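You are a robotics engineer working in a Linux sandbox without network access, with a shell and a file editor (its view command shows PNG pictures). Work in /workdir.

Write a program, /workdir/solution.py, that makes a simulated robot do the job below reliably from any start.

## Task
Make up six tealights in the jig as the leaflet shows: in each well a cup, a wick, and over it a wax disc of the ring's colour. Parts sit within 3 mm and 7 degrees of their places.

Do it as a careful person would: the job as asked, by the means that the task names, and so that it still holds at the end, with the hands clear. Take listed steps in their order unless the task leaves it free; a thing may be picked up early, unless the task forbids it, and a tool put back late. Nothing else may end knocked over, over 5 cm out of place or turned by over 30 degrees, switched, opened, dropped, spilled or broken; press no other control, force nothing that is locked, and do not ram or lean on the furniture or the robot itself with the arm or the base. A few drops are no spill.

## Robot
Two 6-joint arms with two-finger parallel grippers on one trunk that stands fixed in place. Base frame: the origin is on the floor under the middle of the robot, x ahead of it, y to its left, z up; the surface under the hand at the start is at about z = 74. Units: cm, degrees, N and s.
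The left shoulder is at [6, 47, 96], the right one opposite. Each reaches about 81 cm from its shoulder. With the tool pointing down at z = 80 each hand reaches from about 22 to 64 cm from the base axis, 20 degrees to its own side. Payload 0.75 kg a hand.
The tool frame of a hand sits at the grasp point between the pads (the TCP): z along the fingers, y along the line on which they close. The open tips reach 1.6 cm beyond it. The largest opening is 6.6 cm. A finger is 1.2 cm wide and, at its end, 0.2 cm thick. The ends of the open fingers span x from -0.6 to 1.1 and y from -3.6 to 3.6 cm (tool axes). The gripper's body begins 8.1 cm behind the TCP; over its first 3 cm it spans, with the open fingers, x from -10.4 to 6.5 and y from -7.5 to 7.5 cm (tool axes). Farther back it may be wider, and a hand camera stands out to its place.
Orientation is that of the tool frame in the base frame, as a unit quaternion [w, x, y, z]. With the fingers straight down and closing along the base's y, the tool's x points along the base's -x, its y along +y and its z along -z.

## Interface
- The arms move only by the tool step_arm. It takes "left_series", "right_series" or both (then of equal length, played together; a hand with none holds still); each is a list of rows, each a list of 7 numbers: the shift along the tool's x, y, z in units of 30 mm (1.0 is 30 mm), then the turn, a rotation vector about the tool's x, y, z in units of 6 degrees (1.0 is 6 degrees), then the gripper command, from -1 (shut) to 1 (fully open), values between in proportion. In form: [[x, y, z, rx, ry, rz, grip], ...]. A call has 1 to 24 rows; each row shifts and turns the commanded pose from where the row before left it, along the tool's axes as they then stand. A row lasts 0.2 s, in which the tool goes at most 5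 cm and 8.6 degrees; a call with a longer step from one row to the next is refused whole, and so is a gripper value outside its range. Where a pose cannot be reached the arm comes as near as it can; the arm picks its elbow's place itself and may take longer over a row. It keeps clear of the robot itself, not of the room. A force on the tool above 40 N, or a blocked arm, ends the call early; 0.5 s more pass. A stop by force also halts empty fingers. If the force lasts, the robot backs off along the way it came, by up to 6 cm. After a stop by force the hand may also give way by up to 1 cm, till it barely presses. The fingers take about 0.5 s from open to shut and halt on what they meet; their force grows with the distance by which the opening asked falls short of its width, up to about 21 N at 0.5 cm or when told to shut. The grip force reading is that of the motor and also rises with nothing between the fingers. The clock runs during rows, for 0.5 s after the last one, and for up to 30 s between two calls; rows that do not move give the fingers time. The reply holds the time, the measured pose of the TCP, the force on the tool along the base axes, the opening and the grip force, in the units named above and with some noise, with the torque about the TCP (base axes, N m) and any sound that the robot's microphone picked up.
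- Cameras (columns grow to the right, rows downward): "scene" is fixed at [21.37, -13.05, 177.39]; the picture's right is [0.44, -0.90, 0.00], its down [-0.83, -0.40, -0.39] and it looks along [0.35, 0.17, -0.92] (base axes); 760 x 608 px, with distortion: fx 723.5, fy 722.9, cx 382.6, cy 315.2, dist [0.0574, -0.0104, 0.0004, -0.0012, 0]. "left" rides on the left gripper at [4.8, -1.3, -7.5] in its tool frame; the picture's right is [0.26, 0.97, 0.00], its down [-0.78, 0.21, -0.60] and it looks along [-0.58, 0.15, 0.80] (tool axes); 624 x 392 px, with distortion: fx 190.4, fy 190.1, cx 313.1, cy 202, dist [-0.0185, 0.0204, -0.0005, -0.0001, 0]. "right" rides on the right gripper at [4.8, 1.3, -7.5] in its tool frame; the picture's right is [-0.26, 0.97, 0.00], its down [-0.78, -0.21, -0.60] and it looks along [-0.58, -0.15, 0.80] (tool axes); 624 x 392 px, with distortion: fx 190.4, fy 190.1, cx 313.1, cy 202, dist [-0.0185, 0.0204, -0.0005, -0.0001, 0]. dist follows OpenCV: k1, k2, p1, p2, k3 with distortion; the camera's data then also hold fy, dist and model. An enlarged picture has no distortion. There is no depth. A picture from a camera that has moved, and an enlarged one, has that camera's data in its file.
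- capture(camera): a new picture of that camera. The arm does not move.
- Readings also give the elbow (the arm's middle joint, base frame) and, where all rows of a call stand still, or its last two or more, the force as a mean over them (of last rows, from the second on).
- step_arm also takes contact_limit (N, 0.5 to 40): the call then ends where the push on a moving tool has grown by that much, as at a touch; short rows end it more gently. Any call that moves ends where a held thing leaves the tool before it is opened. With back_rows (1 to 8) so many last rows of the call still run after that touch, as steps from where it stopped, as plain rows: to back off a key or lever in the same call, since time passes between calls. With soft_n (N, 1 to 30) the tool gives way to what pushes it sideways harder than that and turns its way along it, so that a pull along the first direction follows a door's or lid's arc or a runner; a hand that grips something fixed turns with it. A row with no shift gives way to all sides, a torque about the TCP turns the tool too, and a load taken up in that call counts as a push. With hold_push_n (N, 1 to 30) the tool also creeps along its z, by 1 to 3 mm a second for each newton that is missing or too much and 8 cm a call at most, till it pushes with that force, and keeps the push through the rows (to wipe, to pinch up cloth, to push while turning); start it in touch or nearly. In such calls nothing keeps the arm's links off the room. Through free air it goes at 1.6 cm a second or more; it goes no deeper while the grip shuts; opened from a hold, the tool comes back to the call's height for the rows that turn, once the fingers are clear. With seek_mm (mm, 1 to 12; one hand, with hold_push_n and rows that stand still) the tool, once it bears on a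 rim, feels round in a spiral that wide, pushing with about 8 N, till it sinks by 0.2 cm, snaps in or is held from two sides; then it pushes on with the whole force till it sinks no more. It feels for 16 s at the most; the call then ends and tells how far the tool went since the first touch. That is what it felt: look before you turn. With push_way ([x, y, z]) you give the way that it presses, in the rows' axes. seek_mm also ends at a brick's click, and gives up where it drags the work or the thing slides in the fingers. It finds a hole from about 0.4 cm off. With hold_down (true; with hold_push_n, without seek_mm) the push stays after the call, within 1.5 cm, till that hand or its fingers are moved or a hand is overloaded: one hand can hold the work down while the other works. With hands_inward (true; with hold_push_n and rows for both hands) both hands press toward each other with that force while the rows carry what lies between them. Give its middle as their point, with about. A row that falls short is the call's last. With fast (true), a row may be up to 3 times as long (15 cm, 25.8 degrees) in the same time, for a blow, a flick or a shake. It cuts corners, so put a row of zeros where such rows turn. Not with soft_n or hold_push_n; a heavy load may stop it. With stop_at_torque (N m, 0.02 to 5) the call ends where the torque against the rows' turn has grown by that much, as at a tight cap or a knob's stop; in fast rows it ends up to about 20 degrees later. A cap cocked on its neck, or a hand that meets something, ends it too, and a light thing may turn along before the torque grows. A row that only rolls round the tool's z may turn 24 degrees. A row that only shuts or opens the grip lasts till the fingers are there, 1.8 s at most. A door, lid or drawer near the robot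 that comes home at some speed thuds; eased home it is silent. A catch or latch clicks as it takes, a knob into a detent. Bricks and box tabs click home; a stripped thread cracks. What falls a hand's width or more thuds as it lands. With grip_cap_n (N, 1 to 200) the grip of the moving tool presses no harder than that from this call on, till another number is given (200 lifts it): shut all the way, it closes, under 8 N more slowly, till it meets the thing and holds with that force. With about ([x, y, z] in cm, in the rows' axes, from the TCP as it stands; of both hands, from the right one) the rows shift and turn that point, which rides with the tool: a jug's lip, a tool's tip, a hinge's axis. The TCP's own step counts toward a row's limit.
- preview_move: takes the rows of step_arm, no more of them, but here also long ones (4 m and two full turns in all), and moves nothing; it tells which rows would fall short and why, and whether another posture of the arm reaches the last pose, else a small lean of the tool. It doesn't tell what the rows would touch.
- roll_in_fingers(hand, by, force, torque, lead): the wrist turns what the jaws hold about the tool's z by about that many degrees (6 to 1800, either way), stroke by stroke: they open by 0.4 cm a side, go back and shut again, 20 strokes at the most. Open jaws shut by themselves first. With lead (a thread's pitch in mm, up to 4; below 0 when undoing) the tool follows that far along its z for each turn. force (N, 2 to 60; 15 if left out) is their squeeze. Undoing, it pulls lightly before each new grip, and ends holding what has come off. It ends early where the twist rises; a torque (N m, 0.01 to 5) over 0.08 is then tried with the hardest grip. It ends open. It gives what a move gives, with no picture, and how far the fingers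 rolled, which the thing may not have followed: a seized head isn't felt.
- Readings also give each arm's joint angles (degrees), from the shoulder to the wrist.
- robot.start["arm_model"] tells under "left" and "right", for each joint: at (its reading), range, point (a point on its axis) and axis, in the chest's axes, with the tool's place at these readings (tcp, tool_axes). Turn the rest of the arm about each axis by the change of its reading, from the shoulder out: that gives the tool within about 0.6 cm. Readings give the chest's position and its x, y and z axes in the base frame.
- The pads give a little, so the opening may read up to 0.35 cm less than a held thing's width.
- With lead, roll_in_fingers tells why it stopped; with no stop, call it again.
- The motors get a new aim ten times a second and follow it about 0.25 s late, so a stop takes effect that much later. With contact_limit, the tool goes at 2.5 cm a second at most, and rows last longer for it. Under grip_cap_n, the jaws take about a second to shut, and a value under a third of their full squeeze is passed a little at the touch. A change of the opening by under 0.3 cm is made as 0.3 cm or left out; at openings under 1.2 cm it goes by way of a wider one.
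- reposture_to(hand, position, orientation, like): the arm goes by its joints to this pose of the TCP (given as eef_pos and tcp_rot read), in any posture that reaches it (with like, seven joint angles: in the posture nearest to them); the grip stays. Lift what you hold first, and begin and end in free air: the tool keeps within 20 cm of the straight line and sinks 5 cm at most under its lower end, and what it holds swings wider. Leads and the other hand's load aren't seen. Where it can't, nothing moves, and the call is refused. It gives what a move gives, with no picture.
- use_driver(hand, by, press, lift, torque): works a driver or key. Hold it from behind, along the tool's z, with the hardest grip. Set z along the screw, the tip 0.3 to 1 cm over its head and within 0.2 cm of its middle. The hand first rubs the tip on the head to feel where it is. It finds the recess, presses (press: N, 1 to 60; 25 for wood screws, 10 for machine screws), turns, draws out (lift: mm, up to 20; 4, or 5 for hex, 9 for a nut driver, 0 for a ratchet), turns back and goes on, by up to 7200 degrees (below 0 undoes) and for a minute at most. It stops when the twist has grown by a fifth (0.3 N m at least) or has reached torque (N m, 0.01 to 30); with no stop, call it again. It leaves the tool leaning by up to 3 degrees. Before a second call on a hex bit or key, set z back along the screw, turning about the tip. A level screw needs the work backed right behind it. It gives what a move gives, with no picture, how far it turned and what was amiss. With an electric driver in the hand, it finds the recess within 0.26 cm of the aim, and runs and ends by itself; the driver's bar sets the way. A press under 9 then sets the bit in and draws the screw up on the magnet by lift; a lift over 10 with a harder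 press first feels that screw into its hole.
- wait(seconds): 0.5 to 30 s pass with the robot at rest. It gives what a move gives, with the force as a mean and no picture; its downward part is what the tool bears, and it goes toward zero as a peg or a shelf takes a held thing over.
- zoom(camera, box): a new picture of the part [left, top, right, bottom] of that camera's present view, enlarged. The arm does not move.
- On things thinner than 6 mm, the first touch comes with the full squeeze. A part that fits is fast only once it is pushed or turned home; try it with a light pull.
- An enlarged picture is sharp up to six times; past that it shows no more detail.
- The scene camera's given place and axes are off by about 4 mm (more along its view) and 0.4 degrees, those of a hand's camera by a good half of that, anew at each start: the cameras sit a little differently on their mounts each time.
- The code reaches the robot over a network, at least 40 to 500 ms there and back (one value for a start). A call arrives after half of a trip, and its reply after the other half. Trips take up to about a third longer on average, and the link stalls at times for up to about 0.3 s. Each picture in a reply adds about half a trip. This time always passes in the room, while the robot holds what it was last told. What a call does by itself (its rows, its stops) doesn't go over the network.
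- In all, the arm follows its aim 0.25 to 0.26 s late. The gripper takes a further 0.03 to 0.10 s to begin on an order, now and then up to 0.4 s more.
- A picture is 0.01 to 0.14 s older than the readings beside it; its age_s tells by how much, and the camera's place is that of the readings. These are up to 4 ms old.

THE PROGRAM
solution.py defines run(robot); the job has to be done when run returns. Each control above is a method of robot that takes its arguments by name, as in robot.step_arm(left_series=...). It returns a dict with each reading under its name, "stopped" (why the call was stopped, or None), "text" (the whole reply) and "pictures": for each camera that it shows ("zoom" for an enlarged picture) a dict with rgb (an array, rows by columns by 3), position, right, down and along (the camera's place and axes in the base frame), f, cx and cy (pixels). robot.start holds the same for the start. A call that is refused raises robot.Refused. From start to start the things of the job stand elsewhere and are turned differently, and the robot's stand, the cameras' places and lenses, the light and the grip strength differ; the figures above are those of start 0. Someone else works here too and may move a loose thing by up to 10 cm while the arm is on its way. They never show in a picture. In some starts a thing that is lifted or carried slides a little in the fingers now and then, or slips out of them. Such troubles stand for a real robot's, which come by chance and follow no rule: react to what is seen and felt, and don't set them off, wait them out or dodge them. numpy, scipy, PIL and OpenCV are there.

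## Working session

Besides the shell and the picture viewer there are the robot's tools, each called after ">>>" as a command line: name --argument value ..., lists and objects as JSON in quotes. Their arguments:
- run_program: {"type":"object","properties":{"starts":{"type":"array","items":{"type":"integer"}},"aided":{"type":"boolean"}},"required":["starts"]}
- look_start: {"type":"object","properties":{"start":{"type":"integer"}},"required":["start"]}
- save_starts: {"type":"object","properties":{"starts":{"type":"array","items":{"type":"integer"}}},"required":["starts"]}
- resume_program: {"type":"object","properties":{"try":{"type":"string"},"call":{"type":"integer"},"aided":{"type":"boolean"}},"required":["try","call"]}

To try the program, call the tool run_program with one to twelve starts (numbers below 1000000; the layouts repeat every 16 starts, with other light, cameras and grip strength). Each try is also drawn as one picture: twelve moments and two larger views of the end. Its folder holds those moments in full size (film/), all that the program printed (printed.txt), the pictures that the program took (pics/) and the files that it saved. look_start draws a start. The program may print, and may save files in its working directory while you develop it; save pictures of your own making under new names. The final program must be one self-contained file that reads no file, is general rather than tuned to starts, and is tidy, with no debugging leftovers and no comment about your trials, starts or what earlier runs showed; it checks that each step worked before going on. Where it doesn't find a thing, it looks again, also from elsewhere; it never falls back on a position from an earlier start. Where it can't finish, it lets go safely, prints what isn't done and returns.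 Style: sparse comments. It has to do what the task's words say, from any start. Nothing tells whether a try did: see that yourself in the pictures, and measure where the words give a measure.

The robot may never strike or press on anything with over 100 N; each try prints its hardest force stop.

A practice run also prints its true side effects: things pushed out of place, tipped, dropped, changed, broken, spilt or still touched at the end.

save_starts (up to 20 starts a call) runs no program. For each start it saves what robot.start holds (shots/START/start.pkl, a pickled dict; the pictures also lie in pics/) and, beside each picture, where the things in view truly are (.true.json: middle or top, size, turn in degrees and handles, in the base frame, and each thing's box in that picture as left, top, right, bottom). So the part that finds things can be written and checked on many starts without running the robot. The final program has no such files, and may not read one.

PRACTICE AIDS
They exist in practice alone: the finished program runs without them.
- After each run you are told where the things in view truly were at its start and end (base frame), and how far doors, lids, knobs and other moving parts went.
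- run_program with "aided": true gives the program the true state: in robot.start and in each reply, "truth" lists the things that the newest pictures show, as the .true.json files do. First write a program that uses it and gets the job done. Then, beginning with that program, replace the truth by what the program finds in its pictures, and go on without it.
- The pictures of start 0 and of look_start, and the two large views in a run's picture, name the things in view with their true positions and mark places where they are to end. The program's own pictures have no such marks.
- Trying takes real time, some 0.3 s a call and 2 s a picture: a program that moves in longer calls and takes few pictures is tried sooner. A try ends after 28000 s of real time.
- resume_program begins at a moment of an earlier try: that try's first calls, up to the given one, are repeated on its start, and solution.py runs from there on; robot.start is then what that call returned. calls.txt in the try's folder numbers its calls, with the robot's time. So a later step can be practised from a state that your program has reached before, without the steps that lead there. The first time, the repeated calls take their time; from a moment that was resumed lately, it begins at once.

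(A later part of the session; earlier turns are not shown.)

```bash
cd /workdir && cat dev/p7_do.py
```

```text
class Job(Bench):
    """The handling."""
    WORK = np.array([33.0, 0.0, Jig.TOP])  # where both arms reach all wells from above

    def __init__(self, robot):
        super().__init__(robot)
        self.troubles = Lost, Stopped, robot.Refused
        self.home, self.held, self.width, self.tried = None, None, 0, []

    def shove(self, arm, goal, tolerance, twist):
        """Slide the jig with a fingertip till it is at the goal (place, yaw) within the tolerances."""
        def remaining(offset, turned):
            far = np.maximum(abs(offset) - tolerance / 2, 0)
            return far / 3.5 + np.maximum(deg(abs(turned)) - twist / 2 - 1.5 * far, 0) / 12

        self.use(arm)
        goal = complex(*goal[0][:2]), goal[1]
        for _ in range(18):
            if abs(complex(*self.jig.p[:2]) - goal[0]) < tolerance and deg(abs(wrap(self.jig.yaw - goal[1]))) < twist:
                return
            heights = self.table.heights([part for part in self.loose if self.well_under(part) is None], False)
            stroke = next_stroke(self.table, heights, arm.chain.shoulder, goal, remaining, self.lacking(CUP))
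            if stroke is None:
                return
            point, way, length, hooked = stroke
            self.stroke(arm, point, way, length, hooked)
            self.jig.p = self.jig.p + 0.7 * length * way
            self.follow_jig(arm)
        raise Lost('the jig does not slide into place')

    def stroke(self, arm, point, way, length, hooked):
        """One push or pull. A pull makes the soft arm rise, so it bears down as the load comes on."""
        R = leans(arm, point)
        tips, sides = (np.vstack([x, x * [1, -1, 1]]) @ np.swapaxes(R, 1, 2) for x in (TIP, FINGER_POINTS))
        offset = -tips.mean(1) * [1, 1, 0] - (tips[..., 2].min(1) + (0.55 if hooked else 0.9))[:, None] * UP
        tips, sides = tips + offset[:, None], sides + offset[:, None]
        lead = np.where(sides[..., 2] < 0.1, sides @ way, 0).max(1)[:, None] * way
        start, end = point + offset - (2 * way if hooked else lead + 0.6 * way), point + offset - lead + length * way
        wedging = 0 if hooked else lead @ way - (tips @ way).max(1)  # a finger's flank would press the jig down
        cost = (np.maximum((0 if hooked else 0.5) - R[..., 2] @ way, 0) / 0.2) ** 2 + 8 * wedging
        for p, things in ((start, self.loose + self.placed), (end + 1.5 * way, self.loose)):
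            self.table.beware(self.table.heights(things, with_jig=False))
            cost += strain(arm, p, R) - 40 * np.minimum(self.table.room(p, R, [0]), 0)
        start, end, R, arm.opening = start[cost.argmin()], end[cost.argmin()], R[cost.argmin()], 0.0
        arm.travel(start + 4 * UP, R, 82)
        arm.move(start, R, 1.2, learn=False)
        against = max(way @ unit((arm.chain.shoulder - point) * [1, 1, 0]), 0)
        press = (2.5 * against + 0.3 * hooked) * UP
        try:
            aim = end + (0.8 + 2 * against) * way - press
            arm.move([start + way, start + (1 + 2 * against) * way - press, aim], R, 0.6, learn=False)
            short = (end - arm.pose()[0]) @ way
            if short > 0.2:
                arm.move(aim + min(short, 1.5) * way, R, 0.6, learn=False)
        except Stopped:
            pass
        back = arm.pose()[0] - 0.5 * way
        arm.move([back, back + 4.5 * UP], R, learn=False)

    def follow_jig(self, arm):
        arm.opening = OPEN
        arm.travel(*self.lookout(arm, self.jig.p, 10), 82)
        sight = self.sight_jig(arm, 5, 35)
        if sight:
            self.jig.place(*sight[:2])
        else:
            self.find_jig()
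            self.use(arm)

    def over(self, p):
        return np.r_[p[:2], max(p[2] + 2.5, self.HOVER)]

    def choose_grasp(self, arm, part, well, like):
        """The best tool pose on the part, by preference one that can also seat it, and the width there."""
        shape, seat = part.shape, self.seat(part.shape, well)
        self.beware(well)
        onward = grasps(arm, self.table, replace(seat, p=seat.p + (shape.drop - 0.05) * UP), 0)[2].min(0)
        self.beware(shift=np.clip(self.table.hover(part), -0.3, 0.3) - 0.1 * (part.tilt > 60))
        p, R, cost = grasps(arm, self.table, part, 0.7)
        cost += HOLDS[shape][2] + np.minimum(onward, 7) + unlike(R, like)
        best = np.unravel_index(cost.argmin(), cost.shape)
        if np.isinf(cost[best]) or self.hangs(part, 1):
            self.loose.append(part)
            self.doubted.append(part.middle)
            raise Lost(f'no room to grip the {shape.name}')
        return p[best], R[best], HOLDS[shape][3][best[1]]

    def pick(self, arm, part, well):
        """Take the part up, unless a close look shows that it sits in a well already."""
        self.use(arm)
        self.beware()
        (above, looking), like = self.lookout(arm, part.middle, 6), None
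        for _ in range(4):
            part = self.examine(arm, part, above, looking)
            if part is None:
                return
            p, R, self.width = self.choose_grasp(arm, part, well, like)
            if unlike(R, looking) < 0.6:
                break
            above, looking, like = self.over(p), R, R
        self.reach_down(arm, p, R, self.width)
        self.held = centred(replace(part, in_cup=False).relative(*arm.pose()))
        arm.fingers(0, SQUEEZE)
        arm.move([p + unit(UP - R[2, 1] * R[:, 1]), self.over(p)], R, 1.2)
        self.inspect(arm, self.over(p), R)

    def reach_down(self, arm, p, R, width):
        arm.opening, way = width + SPARE, unit(UP - R[2, 1] * R[:, 1])
        arm.travel(self.over(p), R, self.HOVER)
        arm.move(p + 1.8 * way, R, 1.2)
        arm.move(p + 0.4 * way, R, 0.8)
        arm.settle(p, 0.1, 0.06, 6, keep_pressing=True)

    def inspect(self, arm, p, R):
        """Go to the pose, and see where the part is in the fingers against two backgrounds."""
        views = []
        for point in (arm.within_reach(p + 1.6 * (R[:, 0] + arm.outward * R[:, 1]) * [1, 1, 0], R), p):
            self.go(arm, point, R)
            view = arm.look(cube(self.held.carried(*arm.pose()).middle, 2.2))
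            views.append(view.relative(*view.tool))
        held = locate(self.held, views)
        if held.score < (0.38 if held.shape is CUP else 0.27) or abs(arm.width - self.width) > 0.6:
            raise Lost(f'the {held.shape.name} is not in the fingers as it was')
        self.held = held

    def choose_delivery(self, arm, goal, drop, like=None, tilt=0):
        """Tool poses that bring the held part to the goal, or as near over it as the hand has room, with costs."""
        held = self.held
        p, R = deliveries(held, goal, arm.pose()[1] if like is None else like, tilt)
        if tilt:
            p = p + (goal.p[2] - held.carried(p[0], R[0]).surface()[:, 2].min()) * UP
        lift = np.maximum(-self.table.room(p, R, (self.width, self.width + SPARE)), 0)
        return p + lift[:, None] * UP, R, np.where(lift < drop, strain(arm, p, R) + 4 * lift + unlike(R, like), np.inf)

    def release(self, arm, R):
        """Let go, and look where the part has come to rest."""
        part, p, self.held = self.held.carried(*arm.pose()), arm.pose()[0], None
        self.latest = part.p
        arm.fingers(self.width + SPARE)
        arm.move([p + UP, self.over(p)], R, 1.2)
        part = self.table.rest(part, part.middle + UP)
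        try:
            part = self.examine(arm, part, self.over(p), R)
        except self.troubles:
            self.loose.append(replace(part, score=0.3))
            raise
        if part:
            self.loose.append(part)

    def examine(self, arm, part, p, R):
        """Look at a part from both sides; gives it as it lies, or nothing if it is now counted as placed."""
        well = self.next_well(part)
        for attempt in range(5):
            views = self.look_twice(arm, part, p, R)
            if self.claim(part, views):
                return None
            if attempt == 4 or part.shape is not DISC or well is None:
                break
            disc = replace(self.in_seat(self.seat(DISC, well), views), colour=part.colour)
            if disc.score < 0.5 or not self.hangs(disc, 1.6) or not any(self.credible(disc, view) for view in views):
                break
            on_rim = disc.p[2] + DISC.radius * np.sin(rad(disc.tilt)) > self.seat(CUP, well).p[2] + CUP.height - 0.25
            (self.unhook if on_rim else self.press_home)(arm, well, disc)
        return self.identify(part, views)

    def hangs(self, part, most):
        """Whether the part is a disc that has stuck in its cup, at most so far over its seat."""
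        well = self.next_well(part)
        if part.shape is not DISC or well is None:
            return False
        offset = part.middle - self.seat(DISC, well).middle
        return norm(offset[:2]) < 0.6 and 0.2 < offset[2] < most

    def press_home(self, arm, well, disc):
        """Push down a disc that is wedged in its cup, with a fingertip on its high side and one on its low side."""
        way = unit(disc.axis * [1, 1, 0])
        yaws = np.arctan2(way[1], way[0]) + rad([60, 90, 120, -60, -90, -120])
        R = (about(2, yaws)[:, None] @ about(1, rad(np.arange(-30, 31, 6))) @ TOOL_DOWN).reshape(-1, 3, 3)
        tips = TIP @ np.swapaxes(R, 1, 2)
        p = self.seat(DISC, well).p + (DISC.height - tips[..., 2].min(1))[:, None] * UP - tips.mean(1) * [1, 1, 0]
        cost = strain(arm, p, R) + 10 * (R[..., 0] @ way) ** 2 + 4 * abs(R[:, 2, 0])
        p, R, arm.opening = p[cost.argmin()], R[cost.argmin()], 2.0
        arm.travel(self.over(p), R, self.HOVER)
        arm.move(p + 1.4 * UP, R, 1.2)
        arm.settle(p + 1.4 * UP, 0.08, 0.2, 6)
        arm.move([p, p - 0.7 * UP], R, 0.3, learn=False)
        arm.move([p + 1.4 * UP, self.over(p)], R, 1.2, learn=False)

    def unhook(self, arm, well, disc):
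        """Level a disc that hangs on the rim of its cup by lifting the wick, and draw it off toward its low side."""
        way = unit(disc.axis * [1, 1, 0])
        self.beware(well, others=[disc])
        wick = self.seat(WICK, well)
        p, R, cost = grasps(arm, self.table, replace(wick, p=wick.p + 0.8 * UP), 0.2)
        cost += HOLDS[WICK][2] - 2 * abs(R[..., 1] @ way)
        best = np.unravel_index(cost.argmin(), cost.shape)
        if cost[best] > 15:
            return
        p, R = p[best], R[best]
        self.reach_down(arm, p, R, 0.3)
        arm.fingers(0, SQUEEZE)
        try:
            arm.move(p + 1.3 * UP, R, 0.5, learn=False)
            arm.settle(p + 1.3 * UP, 0.2, 0.15, 2)
            arm.move(p + np.outer([1.3, 0.7, 0.5], UP) + np.outer([0.35, 0.3, 0], way), R, 0.3, learn=False)
            arm.move(p + 0.15 * UP, R, 0.3, learn=False)
        finally:
            arm.fingers(0.3 + SPARE)
        arm.move([p + 1.5 * UP, self.over(p)], R, 1.2)

    def set_aside(self, arm):
        """Stand the part on a free spot within easy reach, or else lay it there so that the next grip can."""
        held, gaps, points = self.held, self.table.gaps(self.table.heights(self.loose)), self.table.points
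        reach = norm(points[..., :2] - arm.chain.shoulder[:2], axis=-1)
        merit = np.minimum(gaps, 9) - 0.5 * abs(reach - 42) - 0.3 * abs(norm(points - self.jig.p, axis=-1) - 25)
        for place in self.tried:
            merit -= 5 * (norm((points - place)[..., :2], axis=-1) < 5)
        spot = Part(held.shape, np.r_[points.reshape(-1, 3)[merit.argmax(), :2], TABLE + 0.1], np.eye(3))
        self.tried.append(spot.p)
        self.beware()
        for tilt in (0, 8, 16, 24, 32, 45, 60, 75, 90, 100):
            p, R, cost = self.choose_delivery(arm, spot, 0.15, tilt=tilt)
            if tilt > 40 and held.shape is WICK:
                for k in np.flatnonzero(np.isfinite(cost))[::2]:
                    axis = unit(R[k] @ held.axis * [1, 1, 0]) * 0.98 - 0.19 * UP
                    lying = Part(WICK, spot.p + 0.65 * UP, upright(axis))
                    cost[k] += min((grasps(arm, self.table, lying, 0.1)[2] + HOLDS[WICK][2]).min(), 50) - 100
            if np.isfinite(cost.min()):
                break
        else:
            raise Lost(f'no way to set the {held.shape.name} down')
        p, R = p[cost.argmin()], R[cost.argmin()]
        arm.travel(self.over(p), R)
        arm.move(p + 0.4 * UP, R, 0.5)
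        arm.settle(p, 0.3, 0.08, 4)
        self.tried = []
        self.release(arm, R)

    def check_jig(self, arm, well):
        """Look at the jig past the held part."""
        part = self.held.carried(*arm.pose())
        view = arm.look(cube(self.jig.wells[well], np.array([6, 6, 0])))
        p, R, quality = self.fit_jig(view, self.jig.p, self.jig.R, [part], stiffness=(1, 1, 1, 1e7, 1e7, 3e4))
        if quality < 0.25:
            raise Lost('the jig has been moved')
        self.jig.place(p, R)

    def wick_tip(self, well, views):
        views = [view.without(self.held.carried(*view.tool).surface(), 0.1) for view in views]
        wick = self.stacks[well].pop(WICK).carried(self.jig.p, self.jig.R)
        if not self.claim(wick, views):
            self.loose.append(wick)
            raise Lost('the wick no longer stands in its place')
        wick = self.stacks[well][WICK].carried(self.jig.p, self.jig.R)
        return wick.p + WICK.height * wick.axis

    def insert(self, arm, well):
        """Seat the held part in the well or, where this grip does not allow it, set it down for another."""
        shape, R = self.held.shape, None
        for stage in range(2):
            self.beware(well)
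            seat = self.seat(shape, well)
            p, R, cost = self.choose_delivery(arm, seat, shape.drop + 0.1 * stage, R)
            if np.isinf(cost.min()):
                return self.set_aside(arm)
            p, R = p[cost.argmin()], R[cost.argmin()]
            if stage:
                break
            above = p + (self.HOVER + 0.2 - self.held.carried(p, R).p[2] - 1.4 * (shape is not DISC)) * UP
            views = []
            for side in (4, -4) * (shape is DISC):
                self.go(arm, arm.within_reach(above + (side * R[:, 1] - R[:, 0]) * [1, 1, 0], R), R)
                views.append(arm.look(cube(seat.p + 1.5 * UP, 2)))
            self.inspect(arm, above, R)
            self.check_jig(arm, well)
        end = self.held.carried(p, R).p
        self.visits.append((shape, well))
        if shape is CUP:
            R = self.steer(arm, seat.p + (Jig.DEPTH + 0.25) * UP, R, 0.06, 0.15, 10)
            R = self.steer(arm, end + 0.03 * UP, R, 0.12, 0.1, 3)
        elif shape is WICK:
            end[2] = max(end[2], seat.p[2] + 0.2)
            R = self.steer(arm, seat.p + 1.8 * UP, R, 0.3, 0.5, 3)
            R = self.steer(arm, end, R, 0.05, 0.08, 12)
        else:
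            R = self.sink(arm, seat, self.thread(arm, self.wick_tip(well, views), R))
        self.release(arm, R)

    def steer(self, arm, point, R, *precision):
        """Bring the underside of the held part to the point; gives the orientation that the tool has come to."""
        arm.move(point - R @ self.held.p, R, 0.5)
        arm.settle(point, *precision, point=self.held.p)
        return arm.pose()[1]

    def thread(self, arm, tip, R):
        """Pass the hole of the disc over the tip of the wick, which first enters the hollow under it."""
        R = self.steer(arm, tip + 0.25 * UP, R, 0.15, 0.2, 4)
        R = self.steer(arm, tip - HOLLOW * UP + 0.3 * arm.arc(self.held.p), R, 0.05, 0.1, 16)
        if not arm.dip(self.held.p, tip[2] - HOLLOW - 0.4) or self.gave_way(arm):
            raise Lost('the wick has missed the hole in the disc')
        return R

    def sink(self, arm, seat, R):
        """Feel for the mouth of the cup till the disc goes into it level."""
        mouth, aside = seat.p + (CUP.height - DISC.seat) * UP, 0
        for way in heading(rad([0, 120, 240, 60, 180, 300] * 2)):
            R = self.steer(arm, mouth + aside + 0.2 * arm.arc(self.held.p), R, 0.05, 0.12, 16)
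            sunk, aside = arm.dip(self.held.p, mouth[2] - 0.4), 0.18 * way
            if self.gave_way(arm):
                aside = 0.12 * unit(R @ self.held.axis * [1, 1, 0])
                _, turned, cost = self.choose_delivery(arm, seat, 1.4, R)
                if np.isinf(cost[0]):
                    raise Lost('the disc has swung in the fingers')
                R = turned[0]
            elif sunk:
                break
        return R

    def gave_way(self, arm):
        """Whether the held part has swung or slid in the fingers; if so, its new pose is kept."""
        view = arm.look(cube(self.held.carried(*arm.pose()).middle, 2.6))
        held = locate(self.held, [view.relative(*view.tool)])
        moved = angle_between(held.axis, self.held.axis) > 4 or norm(held.middle - self.held.middle) > 0.2
        if moved:
            self.held = held
        return moved

    def transfer(self, shape):
        """Take the nearest part of this kind one step nearer to its well."""
        def effort(task):
            part, well = task
            shoulder = self.nearest_arm(part.p).chain.shoulder
            blocked = any(norm(other.middle - self.jig.wells[well]) < 4.2 for other in self.loose if other is not part)
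            return norm(part.p - shoulder) + 0.1 * norm(self.jig.wells[well] - shoulder) + 200 * blocked \
                + 30 * (self.doubts(part.middle) + self.visits.count((shape, well))) + 100 * max(0.6 - part.score, 0)

        if not self.wanted(shape) or self.missing(shape) and shape not in self.searched_in_vain:
            self.search(shape)
        part, well = min(self.wanted(shape), key=effort)
        arm, self.latest = self.nearest_arm(part.p), part.p
        self.loose.remove(part)
        self.pick(arm, part, well)
        if self.held:
            self.insert(arm, well)

    def get_clear(self):
        """After a mishap, lift the hand and set down what it may still hold: shut fingers can hide a thin part."""
        arm = self.busy
        if arm:
            p, R = arm.pose()
            self.latest = p
            arm.move(self.over(p), R, 1.2, learn=False)
            if self.held and (self.held.shape is not DISC or arm.width > 0.5):
                self.set_aside(arm)
            self.held = None

    def persist(self, step, done, patience):
        """Repeat a step till the work is done, taking stock anew after each mishap."""
        shaken, best, idle = False, 0, 0
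        while not done() and idle < patience:
            try:
                if shaken:
                    self.get_clear()
                    self.survey()
                shaken = False
                step()
            except self.troubles as trouble:
                print(trouble)
                shaken = True
                if 'left the tool' in str(trouble) and self.busy.width < 0.5:
                    self.held = None
            best, idle = max(best, len(self.placed)), 0 if len(self.placed) > best else idle + 1
        return done()

    def begin(self):
        for arm in self.arms:
            arm.come_round()
            arm.park()
        self.survey()
        self.home, self.latest = (self.jig.p, self.jig.yaw), self.jig.p

    def advance(self):
        if norm(self.jig.p - self.WORK) > 4:
            arm = self.nearest_arm(self.jig.p)
            if not arm.sightings:
                self.calibrate(arm, 4)
            self.shove(arm, (self.WORK, self.home[1]), 2.6, 20)
        for arm in self.arms:
            if len(arm.sightings) < 7:
                self.find_jig()
                self.calibrate(arm, 10)
        self.transfer(next(shape for shape in SHAPES if self.lacking(shape)))

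    def jig_is_home(self):
        return norm(self.jig.p - self.home[0]) < 2.5 and deg(abs(wrap(self.jig.yaw - self.home[1]))) < 14

    def put_jig_back(self):
        for arm in sorted(self.arms, key=lambda arm: norm(self.home[0] - arm.chain.shoulder)):
            if arm.sightings and not self.jig_is_home():
                self.shove(arm, self.home, 1.8, 10)
        self.audit()

    def do(self):
        if not self.persist(self.begin, lambda: self.home is not None, 3):
            print('Not done: nothing is made up, as the jig was not found.')
            return
        for _ in range(2):
            finished = self.persist(self.advance, lambda: not self.lacking(DISC) or self.searched_in_vain[3:], 20)
            self.persist(self.get_clear, lambda: self.held is None, 3)
            self.persist(self.put_jig_back, self.jig_is_home, 4)
            if not finished or not self.lacking(DISC):
                break
        if not self.jig_is_home():
            print('Not done: the jig is not back in its place.')
        self.persist(lambda: self.use(None), lambda: self.busy is None, 3)
        for shape in SHAPES:
            if self.lacking(shape):
                print(f'Not done: {len(self.lacking(shape))} of the wells lack their {shape.name}.')


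def run(robot):
    Job(robot).do()
```

```bash
cd /workdir && cat dev/p4_parts.py dev/p5_plan.py
```

```text
# ---------------------------------------------------------------- parts

@dataclass(eq=False)
class Shape:
    """A turned part. Its pose is the middle of its underside and the direction of its axis."""
    name: str
    radius: float
    height: float
    circles: tuple
    pinch: float  # how far from its axis the fingers meet
    seat: float  # its height over the floor of a well
    drop: float  # the most that it may fall into its seat

    def outline(self, p, R, view, in_cup=False):
        """Points and tangents of the edges that the view can show; a shiny cup swallows what is low in it."""
        axis, eye = R[:, 2], view.position - p
        sunk = in_cup and (self is DISC or axis[2] > 0.96)
        front = unit(eye - (eye @ axis) * axis)
        side, above, away = np.cross(axis, front), eye @ axis, eye @ front
        points, tangents = [], []
        for radius, height, kind in self.circles:
            angle = np.linspace(0, 2 * np.pi, int(16 + 22 * radius), endpoint=False)[:, None]
            out = np.cos(angle) * front + np.sin(angle) * side
            point, facing = radius * out + height * axis, np.cos(angle[:, 0]) * away > radius
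            mouth = point + (eye - point) * (self.height - height) / max(above - height, 1e-3)
            seen = {'top': facing | (above > height), 'bottom': facing | (above < height),
                    'on top': above > height + 0.2 * away, 'beneath': above < height - 0.2 * away,
                    'inside': norm(mouth - self.height * axis, axis=1) < self.radius - 0.1,
                    'plate': facing | (abs(above) > 0.25 * away)}[kind]
            seen = seen & np.full(len(point), not sunk or height > 1)
            points.append(point[seen])
            tangents.append(np.cross(axis, out)[seen])
        radius, low = (STEM, 0.45) if self is WICK else (self.radius, 0.1)
        if away > 1.5 * radius:
            count = int(8 * (self.height - low) * away / norm(eye)) + 1
            heights = np.linspace(low, self.height - 0.1, count + 2)[1:-1, None]
            for sign in (-1, 1):
                out = radius / away * front + sign * np.sqrt(1 - (radius / away) ** 2) * side
                points.append(radius * out + heights * axis)
                tangents.append(np.tile(axis, (count, 1)))
        if self is WICK:
            onward = unit(np.cross(side, eye - self.height * axis))
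            onward *= np.sign(onward @ axis + 1e-9)
            angle = np.linspace([-1], [1], 4 + int(8 * away / norm(eye)))
            points.append((self.height - STEM) * axis + STEM * (np.cos(angle) * onward + np.sin(angle) * side))
            tangents.append(np.cos(angle) * side - np.sin(angle) * onward)
        points, tangents = p + np.vstack(points), np.vstack(tangents)
        seen = view.shows(points)
        return points[seen], tangents[seen], None


STEM, HOLLOW = 0.115, 0.44
# A cup would be crushed by a grip across it, so it is taken by its wall.
CUP = Shape('cup', 1.84, 1.5,
            ((1.84, 1.5, 'top'), (1.81, 0.03, 'bottom'), (1.77, 0.1, 'inside'), (0.88, 0.15, 'inside')),
            pinch=1.8, seat=0, drop=0.35)
WICK = Shape('wick', 0.735, 3.4, ((0.735, 0.05, 'plate'),), pinch=0, seat=0.1, drop=0.25)
DISC = Shape('disc', 1.7, 1.2, ((1.7, 1.2, 'top'), (1.7, 0, 'bottom'), (0.22, 1.2, 'on top'),
                                (1.06, 0, 'beneath'), (0.22, HOLLOW, 'beneath')),
             pinch=0, seat=0.2, drop=1.1)
SHAPES = CUP, WICK, DISC


@dataclass(eq=False)
class Part:
    shape: Shape
    p: np.ndarray
    R: np.ndarray
    score: float = 0.0
    colour: str = ''
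    in_cup: bool = False

    @property
    def axis(self):
        return self.R[:, 2]

    @property
    def middle(self):
        return self.p + self.axis * self.shape.height / 2

    @property
    def tilt(self):
        return angle_between(self.axis, UP)

    def outline(self, p, R, view):
        return self.shape.outline(p, R, view, self.in_cup)

    def surface(self):
        """Points on the part's outside."""
        shape, out = self.shape, heading(np.arange(48) * np.pi / 24) @ self.R.T
        rings = {WICK: [(0, h) for h in np.linspace(0, WICK.height, 18)], CUP: [(CUP.radius, CUP.height)],
                 DISC: [(r, DISC.height) for r in np.linspace(DISC.radius, 0.3, 4)]}[shape]
        return self.p + np.vstack([r * out + h * self.axis for r, h in [(shape.radius, 0)] + rings])

    def flipped(self):
        return replace(self, p=self.p + self.shape.height * self.axis, R=upright(-self.axis))

    def carried(self, p, R):
        """The part moved from a thing's own frame into the base frame."""
        return replace(self, p=p + R @ self.p, R=R @ self.R)

    def relative(self, p, R):
        return self.carried(-R.T @ p, R.T)


def cone(*rings):
    """Directions given as rings of (tilt, count)."""
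    return np.vstack([np.sin(rad(tilt)) * heading(np.arange(count) * 2 * np.pi / count) + np.cos(rad(tilt)) * UP
                      for tilt, count in rings])


USUAL = {CUP: cone((0, 1), (24, 8)), DISC: cone((0, 1), (26, 8)), WICK: cone((0, 1), (42, 16), (101, 36))}
RESTING = {CUP: cone((0, 1), (90, 24)), DISC: cone((0, 1), (90, 24), (180, 1)), WICK: cone((0, 1), (101, 36))}
LEANING = {CUP: cone((22, 12), (55, 12)), DISC: cone((25, 12), (55, 12)),
           WICK: cone(*((tilt, int(34 * np.sin(rad(tilt)))) for tilt in (12, 24, 35, 46, 57, 68, 79, 90, 112, 124)))}


def upright(axis):
    """A frame with this z axis and a level y axis."""
    side = unit(np.cross(UP, axis + [1e-4, 0, 0]))
    return np.stack([np.cross(side, axis), side, axis], -1)


def likeness(shape, axes, view, centre, reach, in_cup):
    """A patch of the view, and for each axis and pixel of it how well a part with its middle there fits."""
    patch, size = view.patch(centre, reach + 0.2, 11), 29
    field = cv2.GaussianBlur(np.dstack([patch.grain()] + [patch.ridges(7)] * (shape is WICK)), (0, 0), 0.8)
    whole, maps = replace(patch, free=np.ones_like(patch.free)), []

    def cells(points):
        return tuple(np.clip(np.round(patch.project(points) - patch.centre).astype(int) + size, 0, 2 * size).T[::-1])

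    for axis in axes:
        foot = centre - axis * shape.height / 2
        points, tangents, _ = shape.outline(foot, upright(axis), whole, in_cup)
        template = np.zeros((2 * size + 1, 2 * size + 1, field.shape[2]), np.float32)
        np.add.at(template[..., :2], cells(points), patch.expected_grain(points, tangents) / (len(points) + 10))
        if shape is WICK:
            onward = np.linspace(0.35, 1, 8)[:, None] * unit(axis - (axis @ patch.axes[:, 2]) * patch.axes[:, 2])
            np.add.at(template[..., 2], cells(foot + np.linspace(0.8, 3.2, 20)[:, None] * axis), 0.025)
            np.add.at(template[..., 2], cells(np.vstack([foot - onward, foot + WICK.height * axis + onward])), -0.03)
        maps.append(cv2.matchTemplate(field, template, cv2.TM_CCORR))
    return replace(patch, centre=patch.centre - size), np.array(maps)


def match(shape, axes, views, centre, reach, count, in_cup=False):
    """The poses within reach of the centre whose outlines best follow the edges. Only a second view gives depth."""
    (patch, scores), *others = [likeness(shape, axes, view, centre, reach + 2.6, in_cup) for view in views]
    rays = np.indices(scores.shape[1:])[::-1].transpose(1, 2, 0) - patch.centre
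    rays = np.dstack([rays / patch.f, np.ones(scores.shape[1:])]) @ patch.axes.T
    depths = norm(centre - patch.position) + (np.linspace(-2, 2, 17) if others else np.zeros(1))
    middles, scores = patch.position + depths[:, None, None, None] * rays, scores[:, None]
    for other, maps in others:
        u, v = np.clip(np.round(other.project(middles)).astype(int), 0, maps.shape[1] - 1).transpose(3, 0, 1, 2)
        scores = scores + maps[:, v, u]
    depth, scores, found = scores.argmax(1), scores.max(1) / len(views), []
    for _ in range(count):
        k, v, u = best = np.unravel_index(scores.argmax(), scores.shape)
        foot = middles[depth[best], v, u] - axes[k] * shape.height / 2
        found.append(Part(shape, foot, upright(axes[k]), scores[best], in_cup=in_cup))
        near, alike = (6, 17) if reach < 3 else (12, 181)
        scores[angle_between(axes, axes[k]) < alike, max(v - near, 0):v + near + 1, max(u - near, 0):u + near + 1] = -1
    return found


def agreement(part, views):
    """How well the edges in the views run along the part's outline, from 0 to 1."""
    values = []
    for view in views:
        patch = view.patch(part.middle, 2.6, min(20, view.f / norm(part.middle - view.position)))
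        points, tangents, _ = part.outline(part.p, part.R, patch)
        pixels = tuple(np.round(patch.project(points)[:, ::-1]).astype(int).T)
        values.append(dot(cv2.GaussianBlur(patch.grain(), (0, 0), 0.7)[pixels], patch.expected_grain(points, tangents)))
    values = np.concatenate(values)
    return float(values.sum() / (len(values) + 4 * len(views)))


def refine(part, views, spans=(0.3, 0.18, 0.1, 0.06), stiffness=(4, 4, 4, 10, 10, 10)):
    p, R, _ = align(part.outline, part.p, part.R, views, spans, stiffness)
    part = replace(part, p=p, R=R)
    return replace(part, score=agreement(part, views))


def face(part, view):
    """Log colours over the end of a cup or disc that is turned to the camera."""
    end = part.middle + np.sign(part.axis @ (view.position - part.middle)) * part.axis * part.shape.height / 2
    points = end + np.linspace(0.55, 1.35, 4)[:, None, None] * (heading(np.arange(16) * np.pi / 8) @ part.R.T)
    return np.log(view.colour(points) + 5)[view.shows(points)]


def redness(colours):
    return np.median(colours[..., 0] - colours[..., 1], -1)


def ring_redness(view, p, R):
    rings = (p + Jig.WELLS @ R.T)[:, None] + np.mean(Jig.RING) * heading(np.arange(24) * np.pi / 12)
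    return redness(np.log(view.colour(rings) + 5))


def colour_name(excess):
    return 'red' if excess > 0.22 else 'green' if excess < -0.08 else 'cream'


def stem_shows(wick, view, on_mat):
    """Whether a pale yellow line runs along the wick and ends at its tip, unlike a mat's brown edge or a scratch."""
    side = np.cross(wick.axis, unit(view.position - wick.middle))
    points = wick.p + np.r_[np.linspace(1, 3.2, 12), 3.6, 3.72, 3.85, 4.2, 4.6][:, None, None] * wick.axis
    points = points + np.array([[-0.3], [0.3], [-0.06], [0], [0.06]]) * unit(side)
    colours, seen = np.log(view.colour(points) + 5), view.shows(points[:, 3])
    red, yellow = colours[..., 0], colours[..., 0] - colours[..., 2]
    brighter, yellower = (x[:, 2:].max(1, keepdims=True) - x[:, :2] for x in (red, yellow))
    if wick.tilt < 10:
        return norm(side) < 0.3 or np.mean(((yellower.max(1) > 0.06) | (brighter.max(1) > 0.6))[:12] & seen[:12]) > 0.3
    stem = seen & (brighter.min(1) > (0.55 if on_mat else -0.04)) & (yellower.min(1) > 0.02) & (yellower.max(1) < 0.3)
    stem &= on_mat | (yellower.min(1) > 0.07)
    return stem[:12].sum() > max(0.45 * seen[:12].sum(), 2) and (wick.tilt < 60 or stem[12:].sum() < 2)


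def ends_show(wick, view):
    """From 0 to 1, how well the foot stands out on both sides and the stem's colour stops at the tip."""
    def differ(a, b):
        step = np.log(view.colour(a) + 5).mean(1) - np.log(view.colour(b) + 5).mean(1)
        change = 0.4 * abs(step.mean(-1)) + np.ptp(step, axis=-1)
        return np.where(view.shows(a).all(1) & view.shows(b).all(1), np.clip(change / 0.12 - 0.25, 0, 1), 0.5)

    sight = unit(view.position - wick.middle)
    side, short = unit(np.cross(wick.axis, sight)), np.array([[-0.06], [0], [0.06]])
    across = np.array([[[-1]], [[1]]]) * side
    foot = differ(*(wick.p + 0.04 * wick.axis + (radius + short) * across for radius in (0.55, 0.95))).min()
    stem, tip = (wick.p + (height + short[None]) * wick.axis for height in (2.4, 3.22))
    beyond = wick.p + WICK.height * wick.axis + (0.25 + short[None]) * np.cross(sight, side)
    return (foot + min(1 - differ(stem, tip)[0], differ(stem, beyond)[0])) / 2


def plausible(part, view, on_mat, in_well):
    """Whether the colours fit: wax is even but for the shade in a well, a cup is uneven and grey."""
    if part.shape is WICK:
        return stem_shows(part, view, on_mat)
    colours = face(part, view)
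    if len(colours) < 16:
        return False
    spread = np.subtract(*np.percentile(colours[:, 1], (88, 12)))
    if part.shape is DISC:
        return spread < (0.08 if view.tool is None else 0.25) + 0.2 * in_well
    bright = np.exp(np.percentile(colours[:, 1], 70)) > 0.45 * np.percentile(view.image[::8, ::8, 1], 90)
    return bright and spread > 0.08 and np.ptp(np.median(colours, 0)) < 0.3


def distinct(parts):
    """The best of each cluster of sightings."""
    kept = []
    for part in sorted(parts, key=lambda part: 0.08 * (part.tilt > 10) - part.score):
        if all(norm((part.middle - other.middle)[:2]) > 1.9 for other in kept):
            kept.append(part)
    return kept


# ---------------------------------------------------------------- the table

def lattice(*ranges):
    return np.array(list(product(*(np.linspace(a, b, int(abs(b - a) / 1.3) + 1) for a, b in ranges))))


def finger_points():
    share = np.linspace(0, 1, 10)[:, None, None] ** 1.6
    rings = np.concatenate([TIP + share * (FINGER[1] - TIP), np.linspace(FINGER[1], FINGER[2], 3)[1:]])
    between = [rings[:, :2] + share * (rings[:, 2:] - rings[:, :2]) for share in (0, 0.33, 0.67, 1)]
    return np.reshape(between, (-1, 3))


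TIP = FINGER[0]
FINGER_POINTS = finger_points()
BODY_POINTS = np.vstack([lattice((-4, 4), (-7.5, 7.5), (-8.1, -8.1)), lattice((-10.4, -4), (-3, 3), (-8.1, -8.1)),
                         lattice((-14, -14), (-3, 3), (-13, -13)), lattice((5, 6.4), (-2.7, 2.7), (-7.2, -7.2))])


class Table:
    """A height map of the table, its two mats and whatever else stands on it."""
    PITCH, CORNER, CELLS = 0.2, np.array([14.0, -62.0]), (380, 620)
    MAT, LEAFLET, MAT_TOP = np.array([13.0, 11.0]), 21.0, TABLE + 0.9

    def __init__(self, view, jig):
        self.jig, self.scope = jig, 15
        self.points = np.dstack([self.CORNER + np.indices(self.CELLS).transpose(1, 2, 0) * self.PITCH,
                                 np.full(self.CELLS, self.MAT_TOP)])
        x, y = self.points[..., 0], self.points[..., 1]
        photo = cv2.GaussianBlur(view.colour(self.points), (0, 0), 1) + 1
        seen = view.shows(self.points) & (x > 30) & (x < 82) & ~self.inside(jig.p, jig.R, jig.HALF + 2)
        bare = np.median(photo[seen & (x < 38) & (abs(y) < 40)], axis=0)
        dark = np.where(photo.sum(-1) < 0.5 * bare.sum(), 1, -1).astype(np.float32) * seen
        self.floor = np.full(self.CELLS, TABLE)
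        for _ in range(2):
            guess = self.find(dark, self.mat_pattern, 90)
            p, R, _ = align(self.mat_outline, *guess, [view], (0.8, 0.5, 0.3), [1, 1, 1e5, 1e8, 1e8, 1])
            self.floor[self.inside(p, R, self.MAT)], dark[self.inside(p, R, self.MAT)] = self.MAT_TOP, -1
            seen &= ~self.inside(p, R, self.MAT + 1)
< truncated lines 299-323 >
...core = cv2.filter2D(small, -1, pattern(offsets @ about(2, yaw)[:2, :2]), borderType=cv2.BORDER_CONSTANT)
            i, j = np.unravel_index(score.argmax(), score.shape)
            best = max(best, (score[i, j], yaw, 2 * i, 2 * j))
        return self.points[best[2:]], about(2, best[1])

    def mat_pattern(self, offsets):
        beyond = (abs(offsets) - self.MAT).max(-1)
        return 2.0 * (beyond < 0) - (beyond < 2)

    def leaflet_pattern(self, offsets):
        """The pale margin at the foot of the leaflet, which leans back behind the mats."""
        behind, along = offsets[..., 0], abs(offsets[..., 1]) - self.LEAFLET
        return np.sign(behind + 0.01) * (abs(behind) < 1.3) * (2.0 * (along < 0) - (along < 4))

    def mat_outline(self, p, R, view):
        sides, t = heading(np.arange(4) * np.pi / 2)[:, None], np.linspace(-0.95, 0.95, 30)[:, None]
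        tangents = np.cross(UP, sides) + 0 * t
        points = p + ((sides + t * tangents) * np.r_[self.MAT, 0]).reshape(-1, 3) @ R.T
        seen = view.shows(points)
        return points[seen], (tangents.reshape(-1, 3) @ R.T)[seen], np.ones(seen.sum())

    def cell(self, points):
        index = np.clip(np.round((points[..., :2] - self.CORNER) / self.PITCH), 0, np.subtract(self.CELLS, 1))
        return tuple(np.moveaxis(index.astype(int), -1, 0))

    def ground(self, points):
        """The height of what a part at these points surely rests on."""
        local = ((points - self.jig.p) @ self.jig.R)[..., :2]
        in_well = norm(local[..., None, :] - Jig.WELLS[:, :2], axis=-1).min(-1) < 2.3
        on_jig = (abs(local) < Jig.HALF - 0.4).all(-1)
        return np.where(on_jig, Jig.TOP - Jig.DEPTH * in_well, self.sure[self.cell(points)])

    def on_mat(self, part):
        return self.sure[self.cell(part.middle)] > TABLE

    def may_hold(self, p):
        """Whether a part can have got to this point."""
        near = self.off_mat[self.cell(p)] < self.scope or norm(p - self.jig.p) < self.scope + 10
        return near and self.fixed[self.cell(p)] < TABLE + 3.4

    def oddness(self, part):
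        """How unlikely it is that a part lies like this: it leans only where the ground has a step."""
        lean = abs(angle_between(RESTING[part.shape], UP) - part.tilt).min()
        propped = np.ptp(self.ground(part.middle + 2.3 * cone((90, 16)))) > 0 and lean > 10
        return 0.2 * max(abs(self.hover(part)) - 0.3, 0) + (0.03 if propped else 0.15) * min(lean / 2, 1)

    def hover(self, part):
        points = part.surface()
        return (points[:, 2] - self.ground(points)).min()

    def rest(self, part, eye):
        """Slide the part along the line of sight till it lies on the ground."""
        ray = unit(part.middle - eye)
        for _ in range(2):
            part = replace(part, p=part.p - ray * self.hover(part) / ray[2])
        return part

    def heights(self, parts, with_jig=True):
        heights = self.fixed.copy()
        if with_jig:
            heights[self.inside(self.jig.p, self.jig.R, Jig.HALF)] = Jig.TOP
        for part in parts:
            points = part.surface()
            np.maximum.at(heights, self.cell(points), points[:, 2])
        return heights

    def distances(self, free):
        return cv2.distanceTransform(free.astype(np.uint8), cv2.DIST_L2, 5) * self.PITCH

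    def gaps(self, heights):
        """Distance from each cell to the nearest thing on the table or to its front edge."""
        return self.distances((heights <= TABLE) & (self.points[..., 0] > 20))

    def beware(self, heights):
        self.near, self.far = cv2.dilate(heights, np.ones((3, 3))) + 0.12, cv2.dilate(heights, np.ones((9, 9))) + 0.5

    def room(self, p, R, openings):
        """How far the hand stays above the heights to beware of, at each of these poses."""
        fingers = np.vstack([(FINGER_POINTS + [0, w / 2, 0]) * [1, side, 1] for w in openings for side in (-1, 1)])
        gaps = []
        for points, heights in ((fingers, self.near), (BODY_POINTS, self.far)):
            points = p[:, None] + points @ np.swapaxes(R, 1, 2)
            gaps.append((points[..., 2] - heights[self.cell(points)]).min(1))
        return np.minimum(*gaps)


# ---------------------------------------------------------------- planning

SQUEEZE = 8  # newtons
SPARE = 1.3  # how much wider than a part the fingers come and go


def strain(arm, p, R):
    """How awkward these tool poses are; infinite where out of reach. A stretched arm holds its aim badly."""
    cost, tilt = np.full(len(p), np.inf), angle_between(R[..., 2], -UP)
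    near = tilt < 66
    near[near] = arm.chain.margin(arm.chain.joints(p[near], R[near])) > -10 if near.any() else False
    if near.any():
        q = arm.solve(p[near] + np.array([[UP * 0], [UP * 4]]), np.stack([R[near]] * 2))
        margin, (_, _, elbow, forearm, _, roll) = arm.chain.margin(q).min(0), q[0].T
        cost[near] = np.where(margin > 0, 3 / (abs(margin) + 1.5) + 0.4 * (forearm ** 2 + roll ** 2)
                              + 0.35 / np.tan(np.clip(-elbow, 0.3, np.pi / 2)) ** 2 + (tilt[near] / 45) ** 2, np.inf)
    return cost


def leans(arm, p, most=54):
    """Tool orientations at this point that lean every way, with the hand camera toward the shoulder."""
    bearing = about(2, arm.chain.joints(p, TOOL_DOWN)[0])
    return bearing @ swing(UP, cone((0.01, 1), *((tilt, 16) for tilt in range(6, most + 1, 6)))) @ TOOL_DOWN


def cup_holds(R, lean):
    outline = np.linspace([FINGER[1, 0], TIP[0], TIP[2]], [TIP[0], TIP[2], FINGER[1, 2]], 80).reshape(-1, 3) @ R.T
    for overlap, side in product((0.5, 0.65, 0.8), (-1, 1)):
        rim = outline[:, 2].min() + overlap
        sunk = outline[outline[:, 2] < rim, 0]
        if abs(lean) < 61 and np.ptp(sunk) < 2.4:
            p = [-(sunk.min() + sunk.max()) / 2, side * CUP.pinch, CUP.height - rim]
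            yield p, (lean / 25) ** 2 + 4 * (0.8 - overlap) + 3 * max(np.ptp(sunk) - 1.9, 0)


def wick_holds(R, lean):
    helpless = 4 * (lean > 85) + 4 * (lean > 95) + 8 * (lean < -70)  # the hand could not stand it up
    for height, (aside, depth) in product((1.1, 1.4, 1.8, 2.3), ((0.1, 0.45), (0.1, 0.3), (0.35, 0.16), (-0.3, 0.16))):
        p = height * UP - R @ [aside, 0, 1.6 - depth]
        foot = (np.linspace([-0.75, 0, 0.1], [0.75, 0, 0.1], 7) - p) @ R
        if not np.any((foot[:, 2] < 1.75) & (abs(foot[:, 0] - 0.15) < 1.25 - 0.22 * foot[:, 2])):
            shallow = 6 * (0.45 - depth) * np.sin(rad(lean)) ** 2 + 5 * abs(aside - 0.15)
            yield p, (lean / 35) ** 2 + 2.3 - height + shallow + helpless


def disc_holds(R, lean):
    slant = min(abs(lean), 180 - abs(lean))
    if slant > 55:
        yield DISC.height / 2 * UP - 1.25 * R[:, 2], (lean / 25) ** 2
        return
    corner = TIP[-1 if R[2, 0] * R[2, 2] > 0 else 0, 0]
    touch = np.sign(corner) * 0.4 * min(slant / 25, 1)
    for level in (0.2, 0.35, 0.5, 0.65):
        overlap = DISC.height - level - abs(corner - touch) * np.sin(rad(slant))
        if overlap > 0.3:
            height = DISC.height - overlap if abs(lean) < 90 else overlap
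            shallow = 10 * max(0.62 - overlap, 0) + 3 * abs(level - 0.5)
            yield height * UP - R @ [touch, 0, 1.6], (lean / 25) ** 2 + shallow


def holds(ways, width):
    """Ways to hold a part: tool poses in its frame, closing along its y, each with its drawback and width."""
    leaning = [(about(1, -rad(lean)) @ TOOL_DOWN, lean) for lean in np.arange(-150, 151, 7.5)]
    return [(p, R, cost, width) for R, lean in leaning for p, cost in ways(R, lean)]


def foot_holds():
    """A lying wick can also be taken across its foot or by the foot's faces, if only to be laid down elsewhere."""
    for aside in (-0.2, 0.1, 0.35):
        for R in about(1, rad(np.arange(90, 271, 7.5))) @ TOOL_DOWN:
            yield -R @ [aside, 0, 1.28], R, 19 + 5 * abs(aside - 0.1), 1.45
        for side, askew in product((-1, 1), (0, 15, 30)):
            R = about(0, side * rad(90 - askew))
            yield [0, 0.55 * side, 0] - R @ [aside, 0, 1.33], R, 20 + 5 * abs(aside - 0.1) + (askew / 15) ** 2, 0.1


HOLDS = {shape: [np.array(column) for column in zip(*rows)] for shape, rows in (
    (CUP, holds(cup_holds, 0.1)), (WICK, holds(wick_holds, 0.1) + list(foot_holds())), (DISC, holds(disc_holds, 3.3)))}


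def grasps(arm, table, part, slack):
    """Every hold turned round the part's axis, as tool poses with their costs."""
    p, R, _, widths = HOLDS[part.shape]
    spins = upright(part.axis) @ about(2, rad(np.arange(0, 360, 10 if part.tilt > 10 else 15)))
    p, R = part.p + p @ np.swapaxes(spins, 1, 2), spins[:, None] @ R
    cost = strain(arm, p.reshape(-1, 3), R.reshape(-1, 3, 3)).reshape(p.shape[:2])
    for width in set(widths):
        fit = np.isfinite(cost) & (widths == width)
        room = table.room(p[fit], R[fit], (width, width + SPARE))
        cramped = 0.6 * np.exp(-np.maximum(room, 0) / 0.3) - 60 * np.minimum(room, 0)
        cost[fit] += np.where(room > -slack, cramped, np.inf)
    return p, R, cost


def deliveries(held, goal, like, tilt):
    """Tool poses that give the held part the goal's pose, but for a tilt that spares the wrist."""
    R = swing(like @ held.axis, goal.axis) @ like
    R = turn(unit(np.cross(R[:, 2], -UP)) * rad(tilt)) @ R
    R = turn(rad(np.arange(0, 360, 10))[:, None] * goal.axis) @ R
    return goal.p - R @ held.p, R


def unlike(R, like):
    """A cost for turning away from an orientation chosen before."""
    return 0 if like is None else 1.5 * np.sqrt(np.maximum(3 - (R * like).sum((-1, -2)), 0))


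def centred(held):
    """The pose that a part takes between the closed fingers."""
    if held.shape is WICK and abs(held.axis[1]) > 0.7:
        return replace(held, p=held.p * [1, 0, 1], R=upright(unit(held.axis * [0, 1, 0])))
    middle, R = held.middle, upright(unit(held.axis * [1, 0, 1]))
    middle[1] = np.sign(middle[1]) * held.shape.pinch
    return replace(held, p=middle - R[:, 2] * held.shape.height / 2, R=R)


def locate(held, views):
    """Where a part is between the fingers, from views in the tool frame. It can only have slid or swung there."""
    most = 42 if held.shape is DISC else 24
    axes = about(1, rad(np.arange(-most, most + 1, 6))) @ held.axis
    across = unit(np.cross(held.p - views[0].position, [0, 1, 0]))
    guesses = [replace(held, p=held.p + slide * across) for slide in (0, -0.2, 0.2, -0.4, 0.4)]
    guesses += [centred(guess) for view in views for guess in match(held.shape, axes, [view], held.middle, 0.8, 3)]
    fits = [refine(guess, views, (0.14, 0.14, 0.1, 0.07, 0.06), (100, 400, 100, 3000, 300, 3000)) for guess in guesses]
    best = max(fits, key=lambda fit: fit.score - 0.08 * norm(fit.middle - held.middle)
               - 0.004 * angle_between(fit.axis, held.axis))
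    return replace(best, colour=held.colour)


def xy(z):
    return np.stack([z.real, z.imag], -1)


def slides(centre, yaw, contacts, ways, steps):
    """Where the jig goes, step by step, under a fingertip; plane vectors are complex numbers."""
    path, ways, gyration = [], ways * np.exp(1j * yaw) * Jig.STEP, Jig.GYRATION ** 2
    for _ in range(steps):
        lever = contacts * np.exp(1j * yaw)
        shift = (gyration * ways + lever * (ways * lever.conj()).real) / (gyration + abs(lever) ** 2)
        centre, yaw = centre + shift, yaw + (shift * lever.conj()).imag / gyration
        path.append((centre, yaw))
    return tuple(np.stack(column, -1) for column in zip(*path))


def handles(wells):
    """Where and which way a fingertip can push the jig: on its sides, and in the given wells."""
    rows = [(complex(*Jig.WELLS[well, :2]) + 2 * way, way, True)
            for well in wells for way in np.exp(1j * np.arange(16) * np.pi / 8)]
    for side, share, slant in product(range(4), np.linspace(-0.8, 0.8, 9), rad([-18, 0, 18])):
        out, half = 1j ** side, np.roll(Jig.HALF, side)
        rows.append((out * (half[0] + 1j * share * half[1]), -out * np.exp(1j * slant), False))
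    return tuple(np.array(column) for column in zip(*rows))


def next_stroke(table, heights, shoulder, goal, remaining, wells):
    """The first stroke (point, way, length, in a well) of a cheap series that slides the jig to the goal, if any."""
    gaps, finger_room = table.gaps(heights), table.distances(heights <= Table.MAT_TOP)
    contacts, ways, hooked = handles(wells)
    rim = [[x, y] for x, y in product(np.linspace(-1, 1, 21), np.linspace(-1, 1, 15)) if max(abs(x), abs(y)) == 1]
    rim, lengths = np.array(rim) * Jig.HALF @ [1, 1j], Jig.STEP * np.arange(1, 9)
    centre, yaw, cost, first = np.array([[complex(*table.jig.p[:2])]]), np.array([[table.jig.yaw]]), np.zeros(1), None
    left = remaining(centre - goal[0], wrap(yaw - goal[1])).item()
    urgency, plans = max(4 / left, 1), []
    for _ in range(6):
        point, way = centre + contacts * np.exp(1j * yaw), ways * np.exp(1j * yaw)
        out = (point[..., None] + way[..., None] * lengths) - complex(*shoulder[:2])
        reach = np.maximum(abs(out), abs(point - complex(*shoulder[:2]))[..., None])
        outward = (way[..., None] * out.conj()).real / abs(out)
        ramp = np.maximum(-outward, 0) * np.maximum(reach - np.where(hooked, 55, 47)[:, None], 0)
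        cramped = finger_room[table.cell(xy(point - way))][..., None] < 1.2
        blocked = (reach > 69) | np.where(hooked[:, None], outward > 0.3, cramped)
        by_trunk = np.maximum(25.5 - np.minimum(out.real + shoulder[0], point.real[..., None]), 0)
        hemmed_in = np.maximum(23.5 - (point - 7 * way).real, 0)[..., None] * np.maximum(outward, 0) ** 2
        centres, yaws = slides(centre, yaw, contacts, ways, len(lengths))
        gap = gaps[table.cell(xy(centres[..., None] + rim * np.exp(1j * yaws)[..., None]))].min(-1)
        total = cost[:, None, None] + 1 + (np.maximum(reach - 55, 0) / 12) ** 2 + (ramp / 8) ** 2 + 100 * blocked \
            + 2 * by_trunk ** 2 + hemmed_in + np.cumsum(2 * np.maximum(0.7 + 0.12 * lengths - gap, 0) ** 2, -1)
        outlook = total + urgency * remaining(centres - goal[0], wrap(yaws - goal[1]))
        order = np.argsort(outlook, axis=None)[:400]
        spots = np.round(np.c_[xy(centres.flat[order]), 12 * yaws.flat[order]])
        picked = np.unravel_index(order[np.sort(np.unique(spots, axis=0, return_index=True)[1])[:14]], outlook.shape)
        first = np.c_[picked[1], picked[2]] if first is None else first[picked[0]]
        centre, yaw, cost = centres[picked][:, None], yaws[picked][:, None], total[picked]
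        rests = outlook[picked] - cost
        plans += [(price + 2 * rest, *stroke) for price, rest, stroke in zip(cost, rests, first)
                  if rest < 0.8 * urgency * left and price < 100]
    if not plans:
        return None
    _, handle, length = min(plans)
    point, way = (table.jig.R[:, :2] @ xy(z[handle]) for z in (contacts, ways))
    return table.jig.p + point, unit(way * [1, 1, 0]), lengths[length], hooked[handle]
```

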